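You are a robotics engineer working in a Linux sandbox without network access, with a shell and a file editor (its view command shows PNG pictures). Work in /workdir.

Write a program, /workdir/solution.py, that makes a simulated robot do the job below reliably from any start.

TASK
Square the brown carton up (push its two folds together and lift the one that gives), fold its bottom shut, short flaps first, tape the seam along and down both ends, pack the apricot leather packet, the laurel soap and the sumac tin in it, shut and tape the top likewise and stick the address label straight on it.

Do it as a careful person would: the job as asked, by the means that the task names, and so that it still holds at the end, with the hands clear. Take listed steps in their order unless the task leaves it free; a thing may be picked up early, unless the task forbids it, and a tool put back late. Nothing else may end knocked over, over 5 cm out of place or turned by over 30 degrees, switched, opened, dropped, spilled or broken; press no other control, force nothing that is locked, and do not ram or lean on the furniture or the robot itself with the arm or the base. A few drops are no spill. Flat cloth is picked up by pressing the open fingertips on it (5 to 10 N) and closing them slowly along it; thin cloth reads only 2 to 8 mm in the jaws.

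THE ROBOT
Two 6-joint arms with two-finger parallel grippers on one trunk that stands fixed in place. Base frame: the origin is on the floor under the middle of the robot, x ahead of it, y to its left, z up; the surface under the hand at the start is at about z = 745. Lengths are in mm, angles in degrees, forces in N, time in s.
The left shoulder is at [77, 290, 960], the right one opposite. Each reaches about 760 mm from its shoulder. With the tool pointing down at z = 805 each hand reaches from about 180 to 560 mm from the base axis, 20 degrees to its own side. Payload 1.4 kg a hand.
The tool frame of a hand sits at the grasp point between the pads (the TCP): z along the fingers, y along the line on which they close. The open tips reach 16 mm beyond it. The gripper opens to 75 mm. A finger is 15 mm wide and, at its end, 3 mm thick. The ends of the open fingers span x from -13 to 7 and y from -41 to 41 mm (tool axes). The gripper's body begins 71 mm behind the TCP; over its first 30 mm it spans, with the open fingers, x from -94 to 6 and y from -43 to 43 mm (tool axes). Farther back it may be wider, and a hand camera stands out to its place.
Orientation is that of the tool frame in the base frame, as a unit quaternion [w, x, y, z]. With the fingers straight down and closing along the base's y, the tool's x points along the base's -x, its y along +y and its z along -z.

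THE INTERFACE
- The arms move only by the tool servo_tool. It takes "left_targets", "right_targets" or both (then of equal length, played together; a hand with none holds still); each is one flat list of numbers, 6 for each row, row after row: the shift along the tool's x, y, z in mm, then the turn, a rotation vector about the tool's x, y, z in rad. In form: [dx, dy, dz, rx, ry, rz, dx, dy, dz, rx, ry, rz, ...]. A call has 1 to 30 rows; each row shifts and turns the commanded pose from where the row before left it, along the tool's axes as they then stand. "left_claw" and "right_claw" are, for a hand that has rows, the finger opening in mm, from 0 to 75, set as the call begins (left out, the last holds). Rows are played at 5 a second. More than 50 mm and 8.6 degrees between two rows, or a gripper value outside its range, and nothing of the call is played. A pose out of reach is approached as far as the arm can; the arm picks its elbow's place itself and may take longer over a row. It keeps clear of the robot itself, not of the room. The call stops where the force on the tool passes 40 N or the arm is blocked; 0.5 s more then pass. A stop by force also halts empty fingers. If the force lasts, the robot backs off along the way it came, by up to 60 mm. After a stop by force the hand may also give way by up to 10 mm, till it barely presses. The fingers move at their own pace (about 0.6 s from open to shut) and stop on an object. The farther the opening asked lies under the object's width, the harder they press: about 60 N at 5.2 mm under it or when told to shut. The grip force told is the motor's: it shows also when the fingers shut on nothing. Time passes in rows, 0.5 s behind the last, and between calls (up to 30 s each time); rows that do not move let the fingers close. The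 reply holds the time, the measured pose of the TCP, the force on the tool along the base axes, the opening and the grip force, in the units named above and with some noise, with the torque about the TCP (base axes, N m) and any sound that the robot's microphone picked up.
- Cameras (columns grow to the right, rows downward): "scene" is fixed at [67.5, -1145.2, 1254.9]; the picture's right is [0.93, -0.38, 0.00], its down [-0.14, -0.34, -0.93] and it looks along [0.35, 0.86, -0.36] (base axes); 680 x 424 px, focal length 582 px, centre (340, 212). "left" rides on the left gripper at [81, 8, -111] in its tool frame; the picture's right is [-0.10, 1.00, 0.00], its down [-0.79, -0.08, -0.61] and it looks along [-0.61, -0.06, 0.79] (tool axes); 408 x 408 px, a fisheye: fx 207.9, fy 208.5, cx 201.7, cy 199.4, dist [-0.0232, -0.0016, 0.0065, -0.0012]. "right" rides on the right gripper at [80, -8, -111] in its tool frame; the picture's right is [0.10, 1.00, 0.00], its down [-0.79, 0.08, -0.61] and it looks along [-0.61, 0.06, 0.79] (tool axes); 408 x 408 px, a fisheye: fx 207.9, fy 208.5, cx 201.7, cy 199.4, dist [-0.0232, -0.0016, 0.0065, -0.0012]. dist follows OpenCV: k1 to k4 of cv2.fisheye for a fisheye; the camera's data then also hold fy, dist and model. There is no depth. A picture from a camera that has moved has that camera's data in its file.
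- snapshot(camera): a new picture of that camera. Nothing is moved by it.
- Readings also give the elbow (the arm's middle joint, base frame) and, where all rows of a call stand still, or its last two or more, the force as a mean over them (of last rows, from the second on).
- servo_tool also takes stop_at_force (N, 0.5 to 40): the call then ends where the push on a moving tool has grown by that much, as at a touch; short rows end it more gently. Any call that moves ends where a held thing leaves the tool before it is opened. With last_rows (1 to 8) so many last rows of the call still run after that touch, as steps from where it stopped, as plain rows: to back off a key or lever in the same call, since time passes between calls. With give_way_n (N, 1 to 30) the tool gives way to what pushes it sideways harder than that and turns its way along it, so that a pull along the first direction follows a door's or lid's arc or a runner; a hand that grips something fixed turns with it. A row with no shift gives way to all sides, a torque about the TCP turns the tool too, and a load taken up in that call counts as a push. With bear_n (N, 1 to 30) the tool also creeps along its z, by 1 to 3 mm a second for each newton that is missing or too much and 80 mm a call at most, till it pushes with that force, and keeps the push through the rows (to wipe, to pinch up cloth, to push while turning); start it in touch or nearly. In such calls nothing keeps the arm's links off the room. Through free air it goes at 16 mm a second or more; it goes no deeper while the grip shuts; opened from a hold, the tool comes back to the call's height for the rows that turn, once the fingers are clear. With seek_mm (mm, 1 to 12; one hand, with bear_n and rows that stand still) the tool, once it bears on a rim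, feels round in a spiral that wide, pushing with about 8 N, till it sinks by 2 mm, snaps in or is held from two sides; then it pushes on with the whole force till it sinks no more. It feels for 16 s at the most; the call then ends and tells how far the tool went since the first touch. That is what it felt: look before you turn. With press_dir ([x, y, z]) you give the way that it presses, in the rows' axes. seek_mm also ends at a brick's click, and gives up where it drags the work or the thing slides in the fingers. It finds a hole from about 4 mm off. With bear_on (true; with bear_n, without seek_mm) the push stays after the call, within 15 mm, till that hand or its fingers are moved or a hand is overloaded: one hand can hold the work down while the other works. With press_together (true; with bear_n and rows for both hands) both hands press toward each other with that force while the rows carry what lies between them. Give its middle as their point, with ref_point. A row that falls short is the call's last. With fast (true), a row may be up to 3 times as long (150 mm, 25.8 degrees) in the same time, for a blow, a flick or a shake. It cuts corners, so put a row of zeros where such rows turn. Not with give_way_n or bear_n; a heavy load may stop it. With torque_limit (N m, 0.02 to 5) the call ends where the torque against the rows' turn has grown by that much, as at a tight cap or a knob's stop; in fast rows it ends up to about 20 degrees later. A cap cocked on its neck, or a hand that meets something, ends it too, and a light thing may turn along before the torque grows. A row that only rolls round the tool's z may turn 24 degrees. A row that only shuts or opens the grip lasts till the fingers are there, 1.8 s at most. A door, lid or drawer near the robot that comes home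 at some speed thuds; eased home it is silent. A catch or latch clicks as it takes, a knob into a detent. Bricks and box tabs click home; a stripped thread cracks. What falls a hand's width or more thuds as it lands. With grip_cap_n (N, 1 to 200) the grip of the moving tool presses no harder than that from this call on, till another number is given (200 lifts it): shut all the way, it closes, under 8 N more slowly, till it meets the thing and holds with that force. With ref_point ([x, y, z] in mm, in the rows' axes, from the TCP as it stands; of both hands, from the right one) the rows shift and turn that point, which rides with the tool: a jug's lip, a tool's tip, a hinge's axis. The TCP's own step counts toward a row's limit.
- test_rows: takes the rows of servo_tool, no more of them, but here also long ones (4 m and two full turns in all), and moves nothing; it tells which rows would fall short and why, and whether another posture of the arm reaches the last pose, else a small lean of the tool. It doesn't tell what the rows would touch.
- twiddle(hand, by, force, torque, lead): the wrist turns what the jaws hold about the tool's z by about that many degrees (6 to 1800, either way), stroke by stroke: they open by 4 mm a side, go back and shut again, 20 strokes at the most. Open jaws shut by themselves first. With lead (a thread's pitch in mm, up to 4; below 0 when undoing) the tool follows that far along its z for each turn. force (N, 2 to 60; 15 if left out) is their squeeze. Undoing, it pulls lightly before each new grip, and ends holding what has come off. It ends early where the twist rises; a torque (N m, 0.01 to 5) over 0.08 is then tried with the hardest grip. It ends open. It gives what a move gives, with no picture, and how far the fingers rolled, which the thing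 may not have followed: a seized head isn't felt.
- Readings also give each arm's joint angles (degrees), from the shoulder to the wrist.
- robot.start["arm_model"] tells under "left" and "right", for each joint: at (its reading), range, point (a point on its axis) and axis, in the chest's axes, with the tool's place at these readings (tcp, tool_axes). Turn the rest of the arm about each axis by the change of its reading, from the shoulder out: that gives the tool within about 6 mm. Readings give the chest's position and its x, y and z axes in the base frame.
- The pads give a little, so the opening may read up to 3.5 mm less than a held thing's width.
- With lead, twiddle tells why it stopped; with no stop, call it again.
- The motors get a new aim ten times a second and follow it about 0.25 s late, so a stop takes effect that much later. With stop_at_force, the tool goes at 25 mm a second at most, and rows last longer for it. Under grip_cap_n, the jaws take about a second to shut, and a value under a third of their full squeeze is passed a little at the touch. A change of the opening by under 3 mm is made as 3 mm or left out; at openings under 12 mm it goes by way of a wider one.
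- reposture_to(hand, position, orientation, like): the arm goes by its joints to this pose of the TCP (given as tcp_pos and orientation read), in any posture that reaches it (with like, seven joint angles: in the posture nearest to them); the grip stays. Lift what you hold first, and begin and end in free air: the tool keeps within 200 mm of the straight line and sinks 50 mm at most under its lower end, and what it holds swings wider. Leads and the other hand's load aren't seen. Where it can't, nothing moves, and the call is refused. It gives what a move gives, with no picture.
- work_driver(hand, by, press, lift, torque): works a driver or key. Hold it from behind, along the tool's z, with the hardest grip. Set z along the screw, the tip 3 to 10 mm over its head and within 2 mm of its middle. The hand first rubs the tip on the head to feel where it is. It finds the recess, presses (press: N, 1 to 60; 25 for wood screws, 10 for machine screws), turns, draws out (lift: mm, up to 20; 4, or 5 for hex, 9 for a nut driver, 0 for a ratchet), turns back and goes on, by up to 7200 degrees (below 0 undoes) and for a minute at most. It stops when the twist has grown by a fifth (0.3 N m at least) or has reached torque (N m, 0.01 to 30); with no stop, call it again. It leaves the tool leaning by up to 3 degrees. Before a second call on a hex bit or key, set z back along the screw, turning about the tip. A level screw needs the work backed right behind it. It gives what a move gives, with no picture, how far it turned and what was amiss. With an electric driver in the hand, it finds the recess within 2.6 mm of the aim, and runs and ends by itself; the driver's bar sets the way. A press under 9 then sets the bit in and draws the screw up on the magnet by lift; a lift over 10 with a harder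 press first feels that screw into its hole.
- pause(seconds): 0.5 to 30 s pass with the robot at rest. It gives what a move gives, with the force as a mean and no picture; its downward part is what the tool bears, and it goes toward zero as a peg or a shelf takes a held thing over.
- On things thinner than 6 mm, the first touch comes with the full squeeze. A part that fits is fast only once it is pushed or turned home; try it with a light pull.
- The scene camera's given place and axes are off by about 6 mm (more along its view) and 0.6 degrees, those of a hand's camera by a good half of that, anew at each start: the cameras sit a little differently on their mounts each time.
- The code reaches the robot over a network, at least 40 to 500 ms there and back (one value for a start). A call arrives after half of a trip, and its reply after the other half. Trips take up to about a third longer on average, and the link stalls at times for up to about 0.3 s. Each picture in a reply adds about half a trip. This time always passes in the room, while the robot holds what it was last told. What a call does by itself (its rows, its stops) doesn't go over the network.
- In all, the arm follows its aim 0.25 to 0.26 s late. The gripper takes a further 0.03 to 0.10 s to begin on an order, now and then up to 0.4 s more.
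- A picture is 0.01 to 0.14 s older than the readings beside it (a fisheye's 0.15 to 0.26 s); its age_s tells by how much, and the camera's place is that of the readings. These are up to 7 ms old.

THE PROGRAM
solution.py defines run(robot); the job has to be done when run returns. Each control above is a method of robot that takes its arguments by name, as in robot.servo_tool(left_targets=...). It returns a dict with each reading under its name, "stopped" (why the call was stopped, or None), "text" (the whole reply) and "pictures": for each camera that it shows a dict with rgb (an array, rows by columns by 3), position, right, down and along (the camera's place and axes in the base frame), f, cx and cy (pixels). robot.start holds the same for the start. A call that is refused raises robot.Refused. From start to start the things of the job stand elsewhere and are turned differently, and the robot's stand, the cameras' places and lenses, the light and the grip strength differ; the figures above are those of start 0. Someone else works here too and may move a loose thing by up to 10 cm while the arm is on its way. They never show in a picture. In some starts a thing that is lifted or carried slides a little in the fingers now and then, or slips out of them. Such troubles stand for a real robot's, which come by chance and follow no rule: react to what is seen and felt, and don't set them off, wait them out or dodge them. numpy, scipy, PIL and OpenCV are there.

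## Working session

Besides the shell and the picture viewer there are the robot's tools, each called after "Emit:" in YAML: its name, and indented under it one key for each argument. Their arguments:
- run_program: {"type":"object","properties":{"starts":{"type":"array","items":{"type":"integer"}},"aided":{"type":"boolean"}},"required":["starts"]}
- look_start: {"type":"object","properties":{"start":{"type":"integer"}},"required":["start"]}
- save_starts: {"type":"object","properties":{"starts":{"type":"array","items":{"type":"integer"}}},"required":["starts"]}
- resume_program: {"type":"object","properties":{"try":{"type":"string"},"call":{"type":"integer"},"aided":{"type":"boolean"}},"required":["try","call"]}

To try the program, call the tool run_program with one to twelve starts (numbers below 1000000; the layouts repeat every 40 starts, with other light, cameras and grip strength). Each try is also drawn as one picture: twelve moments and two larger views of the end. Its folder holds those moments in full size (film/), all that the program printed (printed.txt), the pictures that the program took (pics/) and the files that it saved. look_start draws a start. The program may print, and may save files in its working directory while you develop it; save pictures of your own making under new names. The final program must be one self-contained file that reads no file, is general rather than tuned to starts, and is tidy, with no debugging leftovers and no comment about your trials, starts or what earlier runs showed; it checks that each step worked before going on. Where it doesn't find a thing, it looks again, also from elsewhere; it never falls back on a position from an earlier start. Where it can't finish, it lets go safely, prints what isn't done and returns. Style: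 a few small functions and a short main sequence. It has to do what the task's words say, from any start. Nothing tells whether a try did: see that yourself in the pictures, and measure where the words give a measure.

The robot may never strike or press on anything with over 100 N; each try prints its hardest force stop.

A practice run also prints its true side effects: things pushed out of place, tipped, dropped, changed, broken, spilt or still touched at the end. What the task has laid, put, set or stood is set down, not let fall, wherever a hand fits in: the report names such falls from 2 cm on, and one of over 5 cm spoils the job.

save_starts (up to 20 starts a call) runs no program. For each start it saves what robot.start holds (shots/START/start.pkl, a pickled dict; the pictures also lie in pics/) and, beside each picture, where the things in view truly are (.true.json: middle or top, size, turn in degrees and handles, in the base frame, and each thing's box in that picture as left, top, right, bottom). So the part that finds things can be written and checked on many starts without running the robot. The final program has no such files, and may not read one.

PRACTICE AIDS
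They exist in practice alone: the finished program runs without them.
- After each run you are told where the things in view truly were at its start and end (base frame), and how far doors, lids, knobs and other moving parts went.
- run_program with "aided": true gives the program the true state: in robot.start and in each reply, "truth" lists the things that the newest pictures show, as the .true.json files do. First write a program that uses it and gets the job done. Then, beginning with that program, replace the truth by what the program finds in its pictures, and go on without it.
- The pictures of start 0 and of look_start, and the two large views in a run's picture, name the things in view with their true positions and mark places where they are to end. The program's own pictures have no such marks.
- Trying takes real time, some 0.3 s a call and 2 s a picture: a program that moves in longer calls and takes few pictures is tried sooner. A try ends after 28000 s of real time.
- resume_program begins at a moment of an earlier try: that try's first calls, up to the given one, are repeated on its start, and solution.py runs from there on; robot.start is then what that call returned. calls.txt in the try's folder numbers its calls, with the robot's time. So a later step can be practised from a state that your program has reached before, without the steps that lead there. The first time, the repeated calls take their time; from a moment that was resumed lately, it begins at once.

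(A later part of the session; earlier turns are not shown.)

View /workdir/v/a.png

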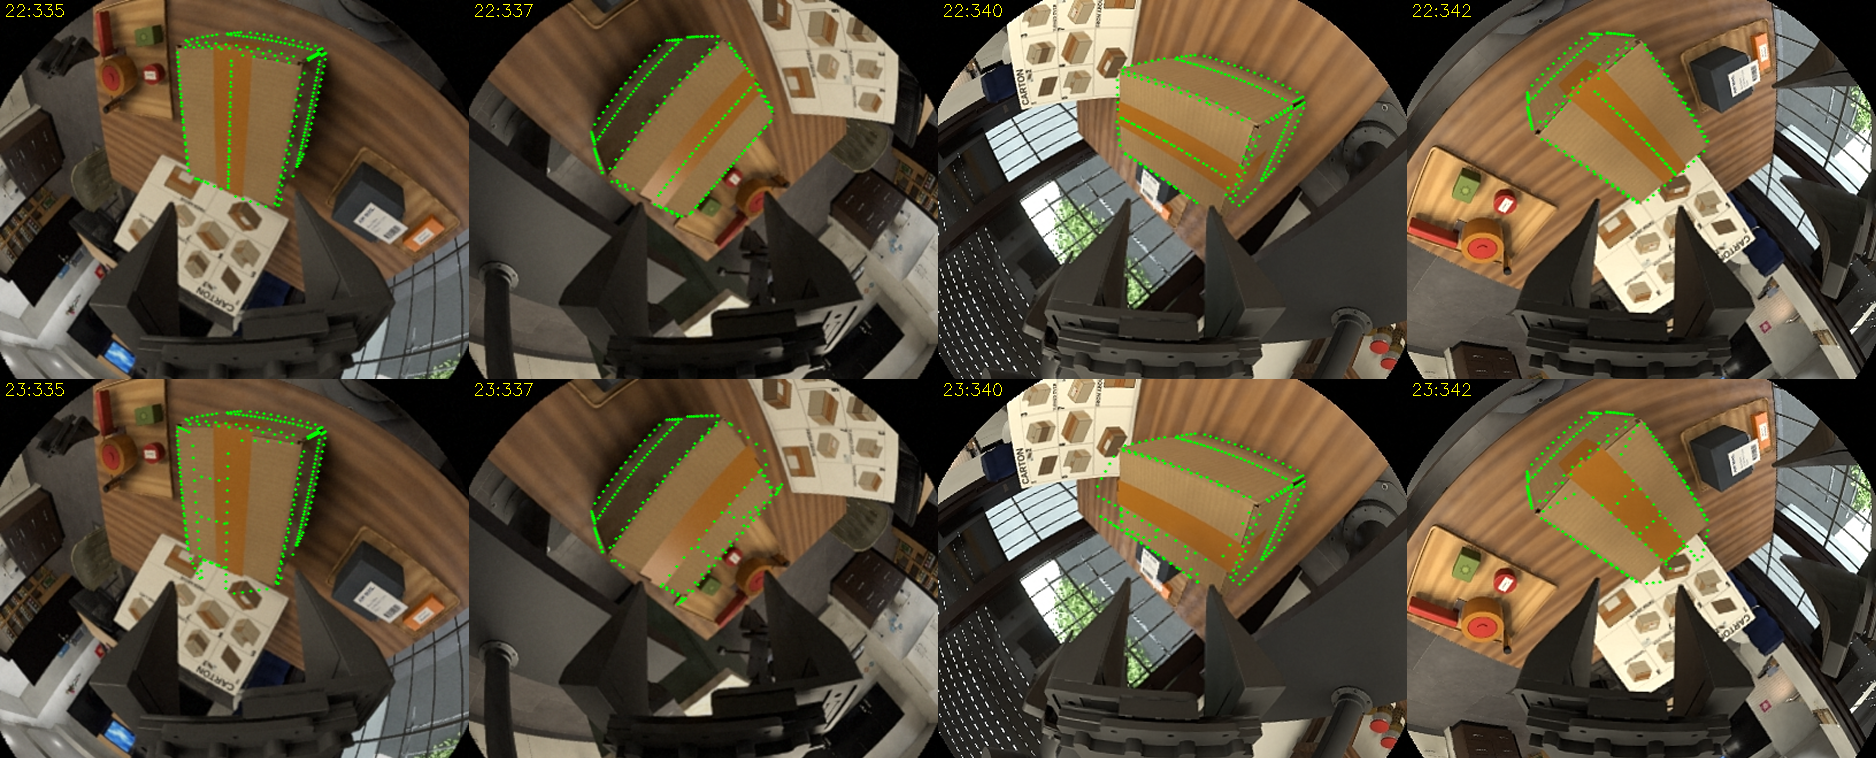

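```bash
cd /workdir; cat src/i_turn.py; cat src/k_label.py; cat /tmp/ed.py
```

```text
# ---------------------------------------------------------------- turning the carton over

def tumbling(bot, to, angle, s, lift):
    """The carton's pose part of the way to a place, while it tips forward, this far above the table."""
    B, known = bot.known["box"], bot.known
    swing = wrap(heading(to[:3, 1]) - heading(B[:3, 1]))
    T = pose(B[:3, 3] + s * (to[:3, 3] - B[:3, 3]), rz(s * swing) @ B[:3, :3] @ ry(s * angle))
    lowest = outline(panels(T, known["upper"], known["lower"], known["corner"]))[0][:, 2].min()
    return shifted(T, (TABLE + lift - lowest) * UP)


def tipped(T, edge, angle):
    """The pose T tipped back by the angle about a crosswise edge."""
    return T @ pose(edge, ry(-angle)) @ pose(-np.array(edge))


def lay_on_end(bot):
    """Takes the carton between a pad of each hand, near an upper corner, and lets it turn onto its far end."""
    def hands(steps, out=0):
        ways = {side: [] for side in SIDES}
        for (T, angle), (side, sign, *rolls) in itertools.product(steps, (("left", 1, -45, -15, -22), ("right", -1, -55, 3, 14))):
            R = rz(heading(T[:3, 1]) - 90) @ ry(np.interp(angle, [0, 60, 90], rolls)) @ hand(-90 * sign, 45, 90 * sign)
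            ways[side].append(tip(at(T, [-92, (78.6 + out) * sign, 31]), R, y=-33.5 * np.sign(R[2, 1])))
        return ways

    def squeeze(T, force, down=0):
        return dict(left_push=-force * T[:3, 1] - down * UP, right_push=force * T[:3, 1] - down * UP)

    if bot.known["lower"][0] > 45:
        return
    B, end, edge = bot.known["box"], pose([484, -48, TABLE + 113.6], rz(-15) @ ry(90)), [113.6, 0, -130.5]
    start = {side: way[0] for side, way in hands([(B, 0)], 18).items()}
    for side, arm in bot.arm.items():
        arm.carry(contact=(-1, -33.5 * np.sign(start[side][2, 1]), 16))
    bot.meet(**start, claws=(67, 67))
    bot.move(**hands([(B, 0)]), speed=30)
    bot.move(**hands([(B, 0)]), **squeeze(B, 8), hold=3)
    tips = [at(arm.true(), arm.contact) for arm in bot.arm.values()]
    dbg("span", at(inv(B), tips))
    if abs((tips[0] - tips[1]) @ B[:3, 1] - 157) > 15:
        raise Trouble("the carton is not between the hands")
    way = [(tumbling(bot, tipped(end, edge, 30), 60, s, 10), 60 * s) for s in np.linspace(0, 1, 7)[1:]]
    doubt(bot)
    note_box(bot, end @ pose([0, 0, -18], ry(180)), [0] * 4, [90] * 4, 180 - bot.known["corner"])
    bot.move(**hands(way[:3]), **squeeze(way[2][0], 8, -0.4), speed=50, spin=20)
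    bot.move(**hands(way[3:]), **squeeze(end, 8, -0.4), speed=50, spin=20, hold=2)
    snap(bot, "up")
    bot.move(**hands([(tipped(end, edge, angle), 90 - angle) for angle in (30, 22, 15)]), **squeeze(end, 7), speed=40)
    bot.move(**hands([(tipped(end, edge, angle), 90 - angle) for angle in (7, 0)]), **squeeze(end, 6, 1), speed=40, hold=2)
    bot.move(**hands([(end, 90)]), **squeeze(end, 0), hold=3)
    bot.move(**hands([(end, 90)], 18), speed=40)
    for arm in bot.arm.values():
        arm.carry()
    see_box(bot)
    if bot.known["lower"][0] < 45:
        raise Trouble("the carton has not turned")


def set_upright(bot):
    """Takes the carton by a top flap and sets it on its bottom; for the last part it turns in a loose grip."""
    def holding(T, skew):
        return pinch(flap(T, "left", bot.known["upper"][2], bot.known["corner"]), skew, 41, 20)

    def tip_to(angle):
        return tipped(place, [-113.6, 0, -59.3], angle)

    B, place = bot.known["box"], PLACES["top"]
    if B[2, 2] > 0.5:
        return
    bot.meet(back(holding(B, -12), 48), REST, (40, None))
    bot.move(left=holding(B, -12), speed=50, hold=1)
    if bot.grip("left", 0, 6, grip_cap_n=30) < 1.5:
        raise Trouble("the flap is not between the fingers")
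    bot.arm["left"].carry("carton", 0.8, at(inv(holding(B, -12)), B[:3, 3]))
    way = [holding(tumbling(bot, tip_to(32), 58, s, 20), -12) for s in np.linspace(0, 1, 6)]
    doubt(bot)
    note_box(bot, place, bot.known["upper"])
    bot.move(left=way, speed=80, spin=25)
    snap(bot, "tipped")
    bot.move(left=holding(tip_to(32), -12), speed=30)
    bot.arm["left"].carry()
    bot.move(left=[holding(tip_to(angle), 20 - angle) for angle in (32, 24, 16)], left_push=-UP, speed=30, grip_cap_n=4)
    bot.move(left=[holding(tip_to(angle), 20 - angle) for angle in (8, 0)], left_push=-2 * UP, speed=30, hold=2)
    bot.move(left=holding(place, 20), left_push=0 * UP, grip_cap_n=200, left_claw=34, hold=3)
    bot.move(left=back(holding(place, 20), 60))
    see_box(bot)
    if bot.known["box"][2, 2] < 0.5:
        raise Trouble("the carton does not stand upright")


# ---------------------------------------------------------------- the label

SHEET = [lying(0, 0, 0, 62, 100, 0)]
# The pinches that let the left hand lay the label along the seam: the hand's angle to the label's length, and its roll.
PINCHES = [(-65, -90), (80, 90), (-80, -90), (-45, -90), (65, 90), (95, 90), (-40, 90), (-20, -90), (0, -90),
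           (110, 90), (-92, -90), (122, 90), (-101, -90)]


def dipped(T, angle):
    """The pose of a level hand, one finger above the other, with its fingers pointing down by the angle."""
    return tip(at(T, [-1, 0, 16]), turn(np.cross(UP, T[:3, 2]), angle) @ T[:3, :3])


def take_label(bot):
    """Pinches the corner of the label's free end and peels it off."""
    def ways():
        for dip, (about, roll) in itertools.product((15, 25, 35, 45, 55), PINCHES):
            corner = [np.clip(about / 3, -14, 14), np.interp(abs(about), [20, 45], [-34, -38]), 0]
            grip = dipped(tip(at(L, corner), L[:3, :3] @ hand(90 + about, 90, roll)), dip)
            way_in = unit(L[:3, 1] * 1.5 + grip[:3, 2] * [1, 1, 0] * (abs(about) < 100))
            yield [shifted(grip, -32 * way_in), grip, shifted(grip, L[:3, :3] @ [0, -25, 65])]

    bot.go("right", REST)
    see(bot, "left", "label")
    L = bot.known["label"] @ pose([0, 0, 78])
    bot.grip("left", 30)
    bot.room["label"] = [block(L @ pose([0, 37, -36]), 120, 110, 75)]
    before, grip, after = bot.choose("left", ways(), enough=8)
    dbg("grip", (inv(L) @ grip)[:3, 2].round(2))
    bot.go("left", before)
    bot.settle("left", before)
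    bot.move(left=grip, speed=30, hold=2)
    snap(bot, "in", ("left",))
    bot.grip("left", 0, 6)
    bot.move(left=after, speed=25)
    held = bot.known["held"] = inv(tip(at(grip, [-1, 0, 16]), axes(grip[:3, 2] * [1, 1, 0], grip[:3, 0]))) @ L
    bot.arm["left"].carry("label", load=[(*at(held, [x, y, 0]), 18) for x in (-17, 17) for y in (-35, 0, 35)])
    snap(bot, "peeled", ("left",))


def whiteness(views, T):
    """How much of a label at T looks white in the best of the views."""
    plans = [plan_view([view], T, range(-24, 25, 4), range(-40, 41, 4)) for view in views]
    return colours(np.array(plans))["white"].mean((1, 2)).max()


def lay_label(bot):
    """Holds the label over the left flap, sees with the other camera how it lies, and lowers it square to the seam."""
    def hands(dip):
        B = bot.known["box"]
        T = max((B @ pose([0, 39, 60], rz(about)) @ inv(held) for about in (90, -90)),
                key=lambda T: T[:3, 2] @ B[:3, :2] @ [0.4, -1])
        rise = 80 * rz(heading(T[:3, 2])) @ [1 - np.cos(np.radians(dip)), 0, np.sin(np.radians(dip))]
        return [shifted(dipped(T, dip), by) for by in (rise + 30 * UP, rise, 12 * UP)]

    left, held = bot.arm["left"], bot.known["held"]
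    load, left.load = left.load, []
    way = bot.choose("left", map(hands, (16, 22, 30, 10)), enough=5, least=-5)
    dip = np.degrees(np.arcsin(-way[0][2, 2]))
    left.load = load
    bot.go("left", way[0])
    left.load = []
    bot.settle("left", way[0])
    views = [peek(bot, "right", at(bot.known["box"], [0, 20, 60]), 230, rolls) for rolls in ((50, 30), (-50, -30))]
    B, quality = locate(views, bot.known["box"], panels(np.eye(4), [90] * 4, [90] * 4, bot.known["corner"]))
    note_box(bot, B, [90] * 4)
    seen, sure = locate(views, left.true() @ held, SHEET, (6, 6, 5, 6))
    dbg("dip", dip, quality, sure, "white", whiteness(views, seen))
    if whiteness(views, seen) < 0.3:
        left.carry()
        raise Trouble("the label is not in the hand")
    off = inv(left.true() @ held) @ seen
    held = held @ pose([off[0, 3], 0, 0], rz(heading(off[:3, 0])))
    way = hands(dip)
    bot.settle("left", way[0])
    bot.move(left=way[1], speed=25, hold=1)
    bot.move(left=shifted(way[2], -12 * UP), speed=15, hold=2)
    snap(bot, "down", ("right",))
    return at(inv(B), at(way[2], [-1, 0, 16]))


def on_label(bot, x, z, turns=(20, 20, -20)):
    B = bot.known["box"]
    return tip(at(B, [x, 39, z]), B[:3, :3] @ hand(*turns), x=4)


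def hand_over(bot, x):
    """Presses the label down at its free end, and takes the left hand off the other."""
    left, right = bot.arm["left"], bot.arm["right"]
    bot.grip("right", 0)
    above, down = bot.choose("right", ([on_label(bot, x, z, (bearing, tilt, roll)) for z in (100, 60)]
                                       for tilt in (20, 32, 44) for bearing in (20, 55, 90) for roll in (0, -45, 45)),
                             ("carton",), enough=25)
    bot.go("right", above)
    right.carry(contact=(4, 0, 16))
    bot.move(right=down, speed=30)
    bot.move(right=down, right_push=-6 * UP, hold=2)
    bot.grip("left", 10)
    left.carry()
    out = left.goal[:3, 3] - 35 * unit(left.goal[:3, 2] * [1, 1, 0])
    ways = ([pose(out, rz(swing) @ left.goal[:3, :3])] for swing in (0, 12, -12, 24))
    bot.move(left=bot.choose("left", ways, ("carton",), enough=5, least=-50), speed=20)
    snap(bot, "out", ("scene", "right"))
    bot.move(right=down, right_push=0 * UP, hold=1)
    bot.move(right=above, speed=40)
    bot.move(left=bot.choose("left", ([shifted(left.goal, [x, 0, 25])] for x in (0, -15, -30)), enough=3, least=-50))


def smooth_label(bot, x):
    """Strokes the label flat from the end that is stuck."""
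    way = np.sign(x)
    bot.meet(REST, on_label(bot, x, 95), (None, 36))
    bot.move(right=on_label(bot, x, 60), speed=30)
    bot.move(right=on_label(bot, x, 59), right_push=-6 * UP, hold=1)
    for width, xs in ((36, (-48,)), (50, (48,)), (14, (-48, 48))):
        bot.move(right=[on_label(bot, x * way, 59) for x in xs], right_claw=width, speed=35)
    bot.move(right=on_label(bot, 48 * way, 62), right_push=0 * UP, hold=1)
    bot.move(right=on_label(bot, 48 * way, 110))
    bot.arm["right"].carry()


def see_label(bot):
    """Where the label sticks, in the carton's frame, or None."""
    views, B = see_box(bot), bot.known["box"]
    L = locate(views, B @ pose([0, 39, 59], rz(90)), SHEET, (8, 8, 5, 1))[0]
    dbg("label", at(inv(B), L[:3, 3]), heading((inv(B) @ L)[:3, 0]), whiteness(views, L))
    return inv(B) @ L if whiteness(views, L) > 0.45 else None


def stick_label(bot):
    if bot.arm["left"].thing == "label" or not bot.tries or see_label(bot) is None:
        if bot.arm["left"].thing != "label":
            take_label(bot)
        bot.known["free end"] = -30 * np.sign(lay_label(bot)[0])
        hand_over(bot, bot.known["free end"])
    smooth_label(bot, bot.known["free end"])
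    L = see_label(bot)
    if L is None:
        raise Trouble("the label is not on the carton")
    if abs(wrap(heading(L[:3, 1]), 180)) > 8:
        print("Not done: the label does not sit straight")
def sub(path, *pairs):
    t=open(path).read()
    for a,b in pairs:
        assert t.count(a)==1,(path,a,t.count(a))
        t=t.replace(a,b)
    open(path,'w').write(t)
```

```bash
cd /workdir; cat src/a_core.py
```

```text
"""Erects a flat carton, tapes its bottom, packs it, tapes its top and labels it."""
import contextlib
import functools
import itertools
import re

import cv2
import numpy as np
from scipy.optimize import least_squares
from scipy.spatial.transform import Rotation

SIDES = ("left", "right")
TABLE = 745.0
UP = np.array([0.0, 0.0, 1.0])
DOWN = np.diag([-1.0, 1.0, -1.0])
REST = [-12, 5, 95, 62, 90, 0]


class Trouble(Exception):
    """A step did not work."""


class Dropped(Trouble):
    """What a hand held has slipped out of it."""


# ---------------------------------------------------------------- geometry

def unit(v):
    v = np.asarray(v, float)
    return v / np.linalg.norm(v)


def turn(axis, degrees):
    return cv2.Rodrigues(unit(axis) * np.radians(degrees))[0]


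def rx(degrees):
    return turn([1, 0, 0], degrees)


def ry(degrees):
    return turn([0, 1, 0], degrees)


def rz(degrees):
    return turn([0, 0, 1], degrees)


def pose(p=(0, 0, 0), R=np.eye(3)):
    T = np.eye(4)
    T[:3, :3], T[:3, 3] = R, p
    return T


def inv(T):
    return pose(-T[:3, :3].T @ T[:3, 3], T[:3, :3].T)


def at(T, points):
    return np.asarray(points, float) @ T[:3, :3].T + T[:3, 3]


def shifted(T, by):
    return pose(T[:3, 3] + by, T[:3, :3])


def rotvec(R):
    return Rotation.from_matrix(R).as_rotvec()


def nudged(T, x):
    """T turned by x[:3] (degrees) and shifted by x[3:], both in its own axes."""
    return T @ pose(x[3:6], cv2.Rodrigues(np.radians(x[:3]))[0])


def blend(A, B, s):
    spin = cv2.Rodrigues(s * rotvec(A[:3, :3].T @ B[:3, :3]))[0]
    return pose(A[:3, 3] + s * (B[:3, 3] - A[:3, 3]), A[:3, :3] @ spin)


def gap(A, B):
    """Distance (mm) and angle (degrees) between two poses."""
    return np.linalg.norm(A[:3, 3] - B[:3, 3]), np.degrees(np.linalg.norm(rotvec(A[:3, :3].T @ B[:3, :3])))


def axes(z, x):
    """The rotation with this z axis, and its x axis as near to x as can be."""
    z = unit(z)
    x = unit(np.asarray(x, float) - z * np.dot(z, x))
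    return np.column_stack([x, np.cross(z, x), z])


def heading(v):
    return np.degrees(np.arctan2(v[1], v[0]))


def wrap(degrees, period=360):
    return (degrees + period / 2) % period - period / 2


def block(T, *size):
    """An obstacle: the pose of its middle and its half sizes."""
    return T, np.array(size) / 2


def hand(bearing, tilt, roll=0):
    """A hand that points down, is rolled, and is then tilted to point toward the bearing."""
    return rz(bearing) @ ry(-tilt) @ rz(roll) @ DOWN


def tilt_for(side, p):
    """How far a hand has to be tilted to reach a place near the table with some ease."""
    return np.interp(np.linalg.norm(p[:2] - [60, 300 if side == "left" else -300]), [440, 620], [5, 38])


def tip(p, R, x=-1.0, y=0.0):
    """The pose of a hand whose fingertips are at p."""
    return pose(np.asarray(p, float) - R @ [x, y, 16], R)


def back(T, distance):
    return T @ pose([0, 0, -distance])


def other(side):
    return SIDES[side == "left"]


# ---------------------------------------------------------------- arms

class Arm:
    """Kinematics of one arm, with the difference between its motors and its links."""

    JOINTS = [0, 1, 3, 4, 5, 6]
    FLEX = np.array([0, 0.055, 0.055, 0.27, 0.44, 0])  # degrees per N m
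    PLAY = np.array([0, 0, 0, 0.09, 0.08, 0])
    LAG = np.array([0.12, 0.04, 0.02, 0.02, 0.04, 0.05])  # of the links behind the motors
    GIVE = np.degrees(1 / np.array([80, 80, 80, 10, 10, 10]))  # of the motors, in degrees per N m
    DRAG = np.array([0.12, 0.4, 0.25, 0.25, 0.25, 0.18])  # by how many degrees friction holds each joint back
    FINGER = [(-1, 0, 10, 6), (-6, 1, -4, 10), (-10, 2, -22, 13), (-30, 3, -24, 11), (-15, 8, -46, 18),
              (-50, 4, -46, 15)]

    def __init__(self, start, side):
        model = start["arm_model"][side]
        self.side = side
        self.zero, self.range, self.point, self.axis = (
            np.array(model[key], float)[self.JOINTS] for key in ("at", "range", "point", "axis"))
        self.axis /= np.linalg.norm(self.axis, axis=1, keepdims=True)
        self.twist = np.zeros((6, 4, 4))
        self.twist[:, :3, :3] = np.cross(np.eye(3), self.axis[:, None])
        self.twist[:, :3, 3] = np.cross(self.point, self.axis)
        self.tool = pose(model["tcp"], axes(model["tool_axes"][2], model["tool_axes"][0]))
        self.chest = pose(start["chest position"], axes(start["chest axes"][2], start["chest axes"][0]))
        self.offset = np.zeros(6)
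        self.mount = np.zeros(6)
        self.rise = 0.0
        self.tint = np.zeros(3)
        self.carry()
        self.reread(start)

    def carry(self, thing=None, weight=0.0, centre=(0, 0, 0), contact=(0, 0, 0), load=()):
        """Tells what the hand holds: its weight, and in the tool's axes its centre, pushing point and spheres."""
        self.thing, self.weight, self.centre, self.contact, self.load = thing, weight, centre, contact, list(load)

    def chain(self, q):
        """The tool's pose, and a point and the direction of every joint's axis; q may hold many postures."""
        angles = np.radians(q - self.zero)[..., None, None]
        links = np.eye(4) + np.sin(angles) * self.twist + (1 - np.cos(angles)) * (self.twist @ self.twist)
        frames = [self.chest @ links[..., 0, :, :]]
        for i in range(1, 6):
            frames.append(frames[-1] @ links[..., i, :, :])
        frames = np.stack(frames, -3)
        points = (frames[..., :3, :3] @ self.point[..., None])[..., 0] + frames[..., :3, 3]
        return frames[..., 5, :, :] @ self.tool, points, (frames[..., :3, :3] @ self.axis[..., None])[..., 0]

    def balls(self, q):
        """Centres and radii of spheres that cover the hand, what it holds and the arm."""
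        F, p, dirs = self.chain(np.atleast_2d(q))
        hand = [(81, 8 if self.side == "left" else -8, -111, 23), (20, 0, -118, 10), (45, 0, -116, 10)]
        hand += [(-44, 0, z, 32) for z in (-100, -130, -166)]
        hand += [(x, y, -72, 24) for x in (-18, -45, -73) for y in (-21, 21)]
        hand += [(x, k * (self.width / 2 + y), z, r) for k in (-1, 1) for x, y, z, r in self.FINGER]
        hand = np.array(hand + self.load)
        centres = [hand[:, :3] @ F[:, :3, :3].transpose(0, 2, 1) + F[:, None, :3, 3], p[:, 4:5] + 10 * dirs[:, 4:5],
                   np.linspace(p[:, 3], p[:, 2], 7, axis=1), np.linspace(p[:, 2], p[:, 1], 6, axis=1)[:, :4]]
        return np.concatenate(centres, 1), np.r_[hand[:, 3], 36, 38, [35] * 6, [43] * 4]

    def hull(self, q):
        """Like balls, with the corners and motor housings that the servo keeps clear of the other arm."""
        (F, p, dirs), (centres, radii) = self.chain(np.atleast_2d(q)), self.balls(q)
        corners = np.array(list(itertools.product((-10, -85), (-35, 35), (-61, -97))))
        bow = np.cross(p[:, 3] - p[:, 2], dirs[:, 2]) / 4.5
        more = [corners @ F[:, :3, :3].transpose(0, 2, 1) + F[:, None, :3, 3], p[:, 3:4], (p[:, 3:4] + p[:, 4:5]) / 2,
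                p[:, 4:5] + [[-28], [30]] * dirs[:, 4:5], np.linspace(p[:, 3], p[:, 2] + bow, 6, axis=1)[:, 1:]]
        return np.concatenate([centres, *more], 1), np.r_[radii, [10] * 8, 54, 42, 43, 43, [47] * 5]

    def fk(self, q):
        return self.chain(q)[0]

    def limits(self):
        return (self.range + self.offset[:, None] + [2.5, -2.5]).T

    def ik(self, T, q):
        """Joint angles for the pose, starting from q, and by how much they miss it."""
        low, high = self.limits()
        for _ in range(40):
            F, points, dirs = self.chain(q)
            miss = np.r_[T[:3, 3] - F[:3, 3], 200 * cv2.Rodrigues(T[:3, :3] @ F[:3, :3].T)[0].ravel()]
            if np.linalg.norm(miss) < 0.1:
                break
            J = np.vstack([np.cross(dirs, F[:3, 3] - points).T, 200 * dirs.T])
            step = np.degrees(np.linalg.solve(J.T @ J + 20 * np.eye(6), J.T @ miss))
            q, before = np.clip(q + step * min(1, 25 / np.abs(step).max()), low, high), q
            if np.abs(q - before).max() < 0.003:
                break
        return q, np.linalg.norm(miss)

    def reach(self, T):
        """Like ik, from the present posture or else from one of some usual ones."""
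        best = self.ik(T, self.q)
        for roll in (0.0, 90.0, -90.0):
            if best[1] > 3:
                best = min(best, self.ik(T, np.array([20, 10, 90, 50, 90, roll])), key=lambda pair: pair[1])
        return best

    def sag(self, q):
        """How far the links bend under their own weight, in degrees at each joint."""
        F, p, dirs = self.chain(q)
        centres = np.array([(p[1] + p[2]) / 2, (p[2] + p[3]) / 2, p[4], p[5], at(F, [-44, 0, -100])])
        weights = np.outer([1.5, 1.0, 0.45, 0.4, 0.6], -9.81e-3 * UP)
        torque = np.array([np.cross(centres[max(j - 1, 0):] - p[j], weights[max(j - 1, 0):]).sum(0) @ dirs[j]
                           for j in range(6)])
        return self.FLEX * torque + self.PLAY * np.tanh(torque / 0.08)

    def read(self, reply):
        w, x, y, z = reply[self.side + "_orientation"]
        self.told = pose(reply[self.side + "_tcp_pos"] + self.rise * UP, Rotation.from_quat([x, y, z, w]).as_matrix())
        self.motors = np.array(reply[self.side + "_joint angles"], float)[self.JOINTS]
        self.force = np.array(reply.get(self.side + "_mean force", reply[self.side + "_wrist_force"]), float)
        self.width = reply[self.side + "_grip_width"]

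    def reread(self, reply):
        """Takes the measured pose as the commanded one, as the robot does after a stop."""
        self.read(reply)
        self.sent, self.aim, self.push, self.sense = self.told, self.motors, np.zeros(3), np.zeros(6)
        self.rebase()

    def lift(self, by):
        """Raises the frame in which true poses are told."""
        self.rise += by
        self.chest, self.told, self.sent = (shifted(T, by * UP) for T in (self.chest, self.told, self.sent))
        self.rebase()

    def rebase(self):
        self.q = self.links() + self.offset
        self.goal = self.true()

    def strain(self):
        """The torque that each motor gives beyond the arm's own weight and friction."""
        return (self.aim - self.motors - self.sense * self.DRAG) / self.GIVE

    def links(self):
        return self.motors + self.sag(self.motors) - self.FLEX * self.strain() - self.LAG * self.sense

    def true(self):
        """Where the tool really is."""
        return self.fk(self.links() + self.offset) @ inv(self.fk(self.motors)) @ self.told

    def felt(self):
        """The force that the hand exerts, from how far its motors lag."""
        F, points, dirs = self.chain(self.links() + self.offset)
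        torque = self.strain() - np.cross(dirs, at(F, self.centre) - points) @ (self.weight * UP) / 1000
        trust = self.GIVE / self.DRAG
        levers = np.cross(dirs, at(F, self.contact) - points) / 1000
        return np.linalg.lstsq(levers * trust[:, None], torque * trust, rcond=None)[0]

    def bearing(self, p):
        """The direction in which a place lies from this arm's shoulder."""
        return heading(np.asarray(p)[:2] - self.point[0, :2])

    def aim_for(self, row):
        """The motors' aim for a row: the links' angles, the tool's push and the way each joint is turning."""
        q, push, sense = np.split(row, [6, 9])
        F, points, dirs = self.chain(q)
        torque = sum(np.cross(dirs, at(F, point) - points) @ force / 1000
                     for point, force in ((self.contact, push), (self.centre, self.weight * UP)))
        return q - self.offset - self.sag(q) + torque * (self.GIVE + self.FLEX) + sense * (self.DRAG + self.LAG)

    def order(self, row):
        return self.fk(self.aim_for(row))

    def row(self):
        return np.r_[self.q, self.push, self.sense]


class Robot:
    """Moves the hands through true poses."""

    def __init__(self, robot):
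        self.robot = robot
        self.arm = {side: Arm(robot.start, side) for side in SIDES}
        self.reply = robot.start
        self.known, self.heard, self.tries = {"maybe": []}, "", 0
        self.room = {"table": [block(pose([600, 0, TABLE - 100]), 1000, 2000, 200)],
                     "trunk": [block(pose([0, 0, 785]), 330, 1000, 200)]}

    def spaces(self, points, without=()):
        """The distance of each point from the nearest thing in the room."""
        T, half = map(np.array, zip(*[b for name, parts in self.room.items() if name not in without for b in parts]))
        out = np.abs((points.reshape(-1, 3) - T[:, None, :3, 3]) @ T[:, :3, :3]) - half[:, None]
        apart = np.linalg.norm(np.maximum(out, 0), axis=-1) + np.minimum(out.max(-1), 0)
        return apart.min(0).reshape(points.shape[:-1])

    def apart(self, side, q):
        """For each posture, the least room between this arm and the other."""
        (centres, radii), arm = self.arm[side].hull(q), self.arm[other(side)]
        others, widths = arm.hull(arm.q)
        return (np.linalg.norm(centres[:, :, None] - others[0], axis=-1) - radii[:, None] - widths).min((1, 2)) - 5

    def clearance(self, side, q, without=()):
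        """For each posture, the least room between this arm and the things or the other arm."""
        centres, radii = self.arm[side].balls(q)
        room = (self.spaces(centres, without) - radii).min(1)
        return room if other(side) in without else np.minimum(room, self.apart(side, q))

    def ease(self, side, poses, without=()):
        """How well the hand gets through the poses: its least room in mm, less where joints near their limits."""
        arm, rows = self.arm[side], []
        for T in poses:
            q, miss = arm.ik(T, rows[-1]) if rows else arm.reach(T)
            if miss > 3:
                return -40 - miss
            rows.append(q)
        low, high = arm.limits()
        low[2] = 14
        return min(self.clearance(side, np.array(rows), without).min(), 3 * np.minimum(rows - low, high - rows).min())

    def choose(self, side, ways, without=(), enough=20, least=0):
        """The first of the ways (lists of poses) that has room enough, else the one with the most."""
        best = (least, None)
        for way in ways:
            best = max(best, (self.ease(side, way, without), way), key=lambda pair: pair[0])
            if best[0] >= enough:
                break
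        if best[1] is None:
            raise Trouble(f"the {side} hand has no room to work")
        return best[1]

    def route(self, side, end, margin):
        """Postures that lead the arm to the end posture, clear of everything."""
        arm, rng = self.arm[side], np.random.default_rng(0)
        s = np.linspace(0, 1, 41)
        ends = self.clearance(side, np.array([arm.q, end])) - 1
        need = np.minimum(margin, np.minimum(ends[0] + 60 * s, ends[1] + 60 * (1 - s)))
        waves = np.sin(np.outer(s, [1, 2, 3]) * np.pi)
        best, bends, (low, high) = (np.inf, None, None), np.zeros((3, 6)), arm.limits()
        low[2] = min(30, arm.q[2], end[2])
        spare = np.minimum(3 * waves[:, :1], 1) * (3 + arm.weight * np.array([0, 0, 0, 2, 2, 1]))
        for n in range(1500):
            trial = bends + min(n, 1) * rng.normal(0, rng.choice([2, 6, 16]), (3, 6)) / [[1], [2], [3]]
            way = np.clip(np.linspace(arm.q, end, 41) + waves @ trial, low + spare, high - spare)
            lack = np.maximum(need - self.clearance(side, way), 0)
            cost = lack.sum() + 0.3 * np.linalg.norm(np.diff(way, axis=0), axis=1).sum()
            if cost < best[0]:
                best, bends = (cost, lack.max(), way), trial
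            if best[1] < 1 or best[1] < 5 and n > 200:
                break
        if best[1] > margin / 2:
            raise Trouble(f"the {side} hand finds no free way to {arm.fk(end)[:3, 3].round()}")
        count = int(np.abs(np.diff(best[2], axis=0)).max() * 40 / 7) + 2
        return [np.array([np.interp(t, s, joint) for joint in best[2].T]) for t in np.linspace(0, 1, count)[1:]]

    def go(self, side, to, claw=None, hold=0):
        """Brings one hand through free air to a pose or a posture."""
        if claw is not None and abs(claw - self.arm[side].width) > 3:
            self.grip(side, claw, 3)
        for margin in (22, 30, 38):
            way = self.route(side, self.posture(side, to), margin)
            if self.play({side: way + way[-1:] * hold}, {}):
                return self.resync(side)
        raise Trouble(f"the {side} hand was stopped on its way")

    def resync(self, side):
        """Rows are relative, and what the servo clips off one is lost; this names the hand's pose outright."""
        arm = self.arm[side]
        if gap(arm.true(), arm.goal)[0] > 4.5 + 2 * arm.weight:
            x, y, z, w = Rotation.from_matrix(arm.sent[:3, :3]).as_quat()
            with contextlib.suppress(self.robot.Refused):
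                arm.read(self.robot.reposture_to(hand=side, position=(arm.sent[:3, 3] - arm.rise * UP).tolist(),
                                                 orientation=[w, x, y, z], like=np.insert(arm.aim, 2, 0).tolist()))

    def meet(self, left, right, claws=(None, None)):
        """Brings both hands to their poses, one after the other; the right one makes way first if it has to."""
        if self.apart("left", np.linspace(self.arm["left"].q, self.posture("left", left), 9)[1:]).min() < 30:
            self.go("right", REST)
        self.go("left", left, claws[0])
        self.go("right", right, claws[1])

    def move(self, left=None, right=None, speed=150, spin=38, hold=0, **options):
        """Moves along straight lines through the poses; tells whether it got to the end."""
        ways = {s: w if isinstance(w, list) else [w] for s, w in zip(SIDES, (left, right)) if w is not None}
        now = {s: self.arm[s].goal for s in ways}
        rows = {s: [] for s in ways}
        for i in range(max(map(len, ways.values()))):
            to = {s: w[min(i, len(w) - 1)] for s, w in ways.items()}
            n = int(np.ceil(max(5 * max(np.divide(gap(now[s], to[s]), (speed, spin))) for s in ways) - 0.01)) or 1
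            for s in ways:
                rows[s] += [blend(now[s], to[s], (k + 1) / n) for k in range(n)]
            now = to
        return self.play({s: self.solve(s, r + r[-1:] * hold) for s, r in rows.items()}, options)

    def solve(self, side, poses):
        arm, rows = self.arm[side], []
        q = arm.q
        for T in poses:
            q, miss = arm.ik(T, q)
            if miss > 12:
                raise Trouble(f"the {side} hand cannot reach {T[:3, 3].round()}")
            rows.append(q)
        return rows

    def swing(self, left=None, right=None, hold=0, **options):
        """Moves through free air by the joints, to poses or to joint angles."""
        ends = {s: self.posture(s, w) for s, w in zip(SIDES, (left, right)) if w is not None}
        n = int(max(np.abs(q - self.arm[s].q).max() for s, q in ends.items()) / 8) + 1
        return self.play({s: list(np.linspace(self.arm[s].q, q, n + 1)[1:]) + [q] * hold for s, q in ends.items()},
                         options)

    def posture(self, side, T):
        q, miss = self.arm[side].reach(T) if np.ndim(T) == 2 else (np.array(T, float), 0)
        if miss > 3:
            raise Trouble(f"the {side} hand cannot reach {T[:3, 3].round()}")
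        return q

    def play(self, rows, options):
        """Sends rows of joint angles, split into steps and calls that the servo accepts."""
        steps = {s: [] for s in rows}
        last = {s: (self.arm[s].row(), self.arm[s].sent) for s in rows}
        for s, angles in rows.items():
            arm = self.arm[s]
            pushes = np.linspace(arm.push, options.pop(s + "_push", arm.push), len(angles) + 1)
            senses = [arm.sense]
            for step in np.diff([arm.q, *angles], axis=0):
                senses.append(np.clip(senses[-1] + step / 0.12, -1, 1))
            rows[s] = np.hstack([angles, pushes[1:], senses[1:]])
        for row in zip(*rows.values()):
            ends = {s: (r, self.arm[s].order(r)) for s, r in zip(rows, row)}
            n = int(max(max(np.divide(gap(last[s][1], ends[s][1]), (46, 8))) for s in rows)) + 1
            for s in rows:
                between = np.linspace(last[s][0], ends[s][0], n + 1)[1:-1]
                steps[s] += [(r, self.arm[s].order(r)) for r in between] + [ends[s]]
            last = ends
        count = len(next(iter(steps.values())))
        return all(self.send({s: steps[s][first:first + 30] for s in rows}, options) for first in range(0, count, 30))

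    def send(self, steps, options):
        call = dict(options)
        for side, part in steps.items():
            poses = [self.arm[side].sent] + [T for _, T in part]
            call[side + "_targets"] = [float(v) for A, B in zip(poses, poses[1:]) for D in [inv(A) @ B]
                                       for v in (*D[:3, 3], *rotvec(D[:3, :3]))]
        self.reply = reply = self.robot.servo_tool(**call)
        self.heard += " ".join(re.findall(r"heard:.*", reply["text"]))
        short = re.findall(r"(\w+) hand out of reach[^\n]*?\(row (\d+):[^\n]*?short by ([\d.]+) mm", reply["text"])
        for side, arm in self.arm.items():
            arm.read(reply)
            if reply["stopped"]:
                arm.reread(reply)
            elif side in steps:
                k = int(short[0][1]) - 1 if short else len(steps[side]) - 1
                before = steps[side][k - 1] if k else (arm.row(), arm.sent)
                row, T = steps[side][k]
                lost = sum(float(mm) for hand, _, mm in short if hand == side) / (gap(before[1], T)[0] + 1e-6)
                row, arm.sent = row + min(lost, 1) * (before[0] - row), blend(T, before[1], min(lost, 1))
                arm.q, arm.push, arm.sense = np.split(row, [6, 9])
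                arm.goal, arm.aim = arm.fk(arm.q), arm.aim_for(row)
        for side in re.findall(r"(left|right) hand\): the held thing left", reply["stopped"] or ""):
            self.arm[side].carry()
            raise Dropped(f"what the {side} hand held has slipped out")
        if reply["stopped"] and "stop_at_force" not in options:
            raise Trouble("a hand has met something")
        return not (reply["stopped"] or short)

    def grip(self, side, width, rows=4, **options):
        self.move(**{side: self.arm[side].goal, side + "_claw": float(width)}, hold=rows - 1, **options)
        return self.arm[side].width

    def settle(self, side, T, within=1.5):
        """Moves to the pose in free air and makes up for the joints' friction."""
        arm = self.arm[side]
        self.move(**{side: T})
        for _ in range(2):
            off, tilt = gap(arm.true(), T)
            if off > within or tilt > 1:
                self.move(**{side: arm.goal @ inv(arm.true()) @ T})

    def look(self, name):
        picture = self.robot.snapshot(camera=name)["pictures"][name]
        return View(picture, self.arm.get(name), self.arm.values())


# ---------------------------------------------------------------- cameras

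class View:
    """A picture with its camera; a hand's camera follows the arm's calibration."""

    def __init__(self, picture, arm, arms):
        self.rgb = np.ascontiguousarray(picture["rgb"])
        self.f = np.array([picture["f"], picture.get("fy", picture["f"])])
        self.c = np.array([picture["cx"], picture["cy"]])
        self.k = np.r_[picture["dist"][::-1], 1] if picture.get("model") == "fisheye" else None
        self.T = pose(picture["position"], axes(picture["along"], picture["right"]))
        self.arm, self.balls = arm, [a.balls(a.links() + a.offset) for a in arms if a is not arm]
        self.covered = []
        if arm:
            self.q, self.opening = arm.links(), arm.width
            self.on_tool = inv(arm.fk(arm.motors)) @ shifted(self.T, arm.rise * UP)
            self.place()

    def place(self):
        self.hand = self.arm.fk(self.q + self.arm.offset)
        self.T = nudged(self.hand @ self.on_tool, self.arm.mount)

    def pixels(self, points):
        X = (np.asarray(points, float) - self.T[:3, 3]) @ self.T[:3, :3]
        if self.k is None:
            return X[..., :2] / np.maximum(X[..., 2:], 1e-3) * self.f + self.c
        r = np.linalg.norm(X[..., :2], axis=-1, keepdims=True) + 1e-9
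        angle = np.minimum(np.arctan2(r, X[..., 2:]), 1.5)
        return X[..., :2] / r * angle * np.polyval(self.k, angle ** 2) * self.f + self.c

    def bearings(self, uv):
        """Unit rays in the camera's own axes."""
        m = (np.asarray(uv, float) - self.c) / self.f
        r = np.linalg.norm(m, axis=-1, keepdims=True) + 1e-9
        angle = np.arctan(r) if self.k is None else r
        for _ in range(0 if self.k is None else 5):
            angle = r / np.polyval(self.k, angle ** 2)
        return np.concatenate([m / r * np.sin(angle), np.cos(angle)], -1)

    def on_level(self, uv, z):
        ray = self.bearings(uv) @ self.T[:3, :3].T
        return self.T[:3, 3] + ray * (z - self.T[2, 3]) / np.minimum(ray[..., 2:], -1e-3)

    def clear(self):
        """1 where the picture shows the room rather than the hand or the lens's rim."""
        mask = cv2.fillPoly(np.ones(self.rgb.shape[:2], np.uint8), self.covered, 0)
        for centres, radii in self.balls:
            far = np.linalg.norm(centres[0] - self.T[:3, 3], axis=1)
            for uv, r in zip(self.pixels(centres[0]), 1.1 * self.f[0] * radii / far):
                cv2.circle(mask, np.clip(uv, -999, 1999).astype(int).tolist(), int(r) + 1, 0, -1)
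        if self.arm:
            rows, cols = np.indices(mask.shape)
            mask[np.hypot(cols - self.c[0], rows - self.c[1]) > 212] = 0
            y = self.opening / 2
            parts = [[(x, s * w, z) for x, z, thick in ((9, 18, 6), (-15, 18, 6), (10, -66, 34), (-96, -66, 30))
                      for w in (y - 3, y + thick)] for s in (-1, 1)]
            parts.append([(x, w, z) for x in (12, -96) for w in (-48, 48) for z in (-60, -100)])
            parts.append([(x, w, z) for x in (-6, -80) for w in (-34, 34) for z in (-90, -200)])
            for corners in map(np.array, parts):
                cloud = np.linspace(corners[:, None], corners[None], 5).reshape(-1, 3)
                cv2.fillConvexPoly(mask, cv2.convexHull(self.pixels(at(self.hand, cloud)).astype(np.int32)), 0)
        return mask


# ---------------------------------------------------------------- calibration

def matched_rays(views):
    """Features seen in two views: the views' indices and the ray in each."""
    sift, found = cv2.SIFT_create(contrastThreshold=0.012, enable_precise_upscale=True), []
    for view in views:
        mask = cv2.erode(view.clear(), np.ones((9, 9), np.uint8))
        keys, d = sift.detectAndCompute(cv2.cvtColor(view.rgb, cv2.COLOR_RGB2GRAY), mask)
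        small = np.array([key.size < 9 for key in keys])
        found.append((view.bearings([key.pt for key in keys])[small], np.sqrt(d / d.sum(1, keepdims=True))[small]))
    out = []
    for i, (a, da) in enumerate(found):
        for j, (b, db) in enumerate(found[:i]):
            dist = np.sqrt(np.maximum(2 - 2 * da @ db.T, 0))
            k, two = dist.argmin(1), np.partition(dist, 1, axis=1)[:, :2]
            normal = np.cross(unit(views[j].T[:3, 3] - views[i].T[:3, 3]), a @ views[i].T[:3, :3].T)
            good = (two[:, 0] < 0.75 * two[:, 1]) & (dist.argmin(0)[k] == np.arange(len(k)))
            good &= np.abs((normal * (b[k] @ views[j].T[:3, :3].T)).sum(1)) < 0.25
            out += [(i, j, a[m], b[k[m]]) for m in np.flatnonzero(good)]
    return [np.array(column) for column in zip(*out)]


def calibrate(arms, views):
    """Fits the joints' offsets and the cameras' mounts so that the views agree with each other."""
    i, j, a, b = matched_rays(views)
    spread = np.tile([0.6, 0.3, 0.4, 1.5, 1.5, 4, 0.3, 0.3, 0.3, 3, 3, 6], 2)

    def misfit(x):
        for arm, values in zip(arms, (x * spread).reshape(2, 2, 6)):
            arm.offset, arm.mount = values
        for view in views:
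            view.place()
        T = np.array([view.T for view in views])
        ra, rb = np.einsum("nij,nj->ni", T[i, :3, :3], a), np.einsum("nij,nj->ni", T[j, :3, :3], b)
        na, nb = (np.cross(T[j, :3, 3] - T[i, :3, 3], r) for r in (ra, rb))
        return 208 * (na * rb).sum(1) / np.sqrt((na ** 2).sum(1) + (nb ** 2).sum(1))

    x = np.zeros(24)
    for scale in (12, 6, 3, 2, 1, 1, 0.6, 0.6, 0.6):
        r = misfit(x)
        J = np.column_stack([(misfit(x + 1e-3 * e) - r) / 1e-3 for e in np.eye(24)])
        step = np.zeros(24)
        for _ in range(6):
            w = 1 / (1 + ((r + J @ step) / scale) ** 2) / (3 * scale) ** 2
            step = -np.linalg.solve(J.T * w @ J + np.eye(24), J.T * w @ r + x)
        x += step
    agreeing = np.count_nonzero(np.abs(misfit(x)) < 1)
    for arm in arms:
        arm.rebase()
    return agreeing
```

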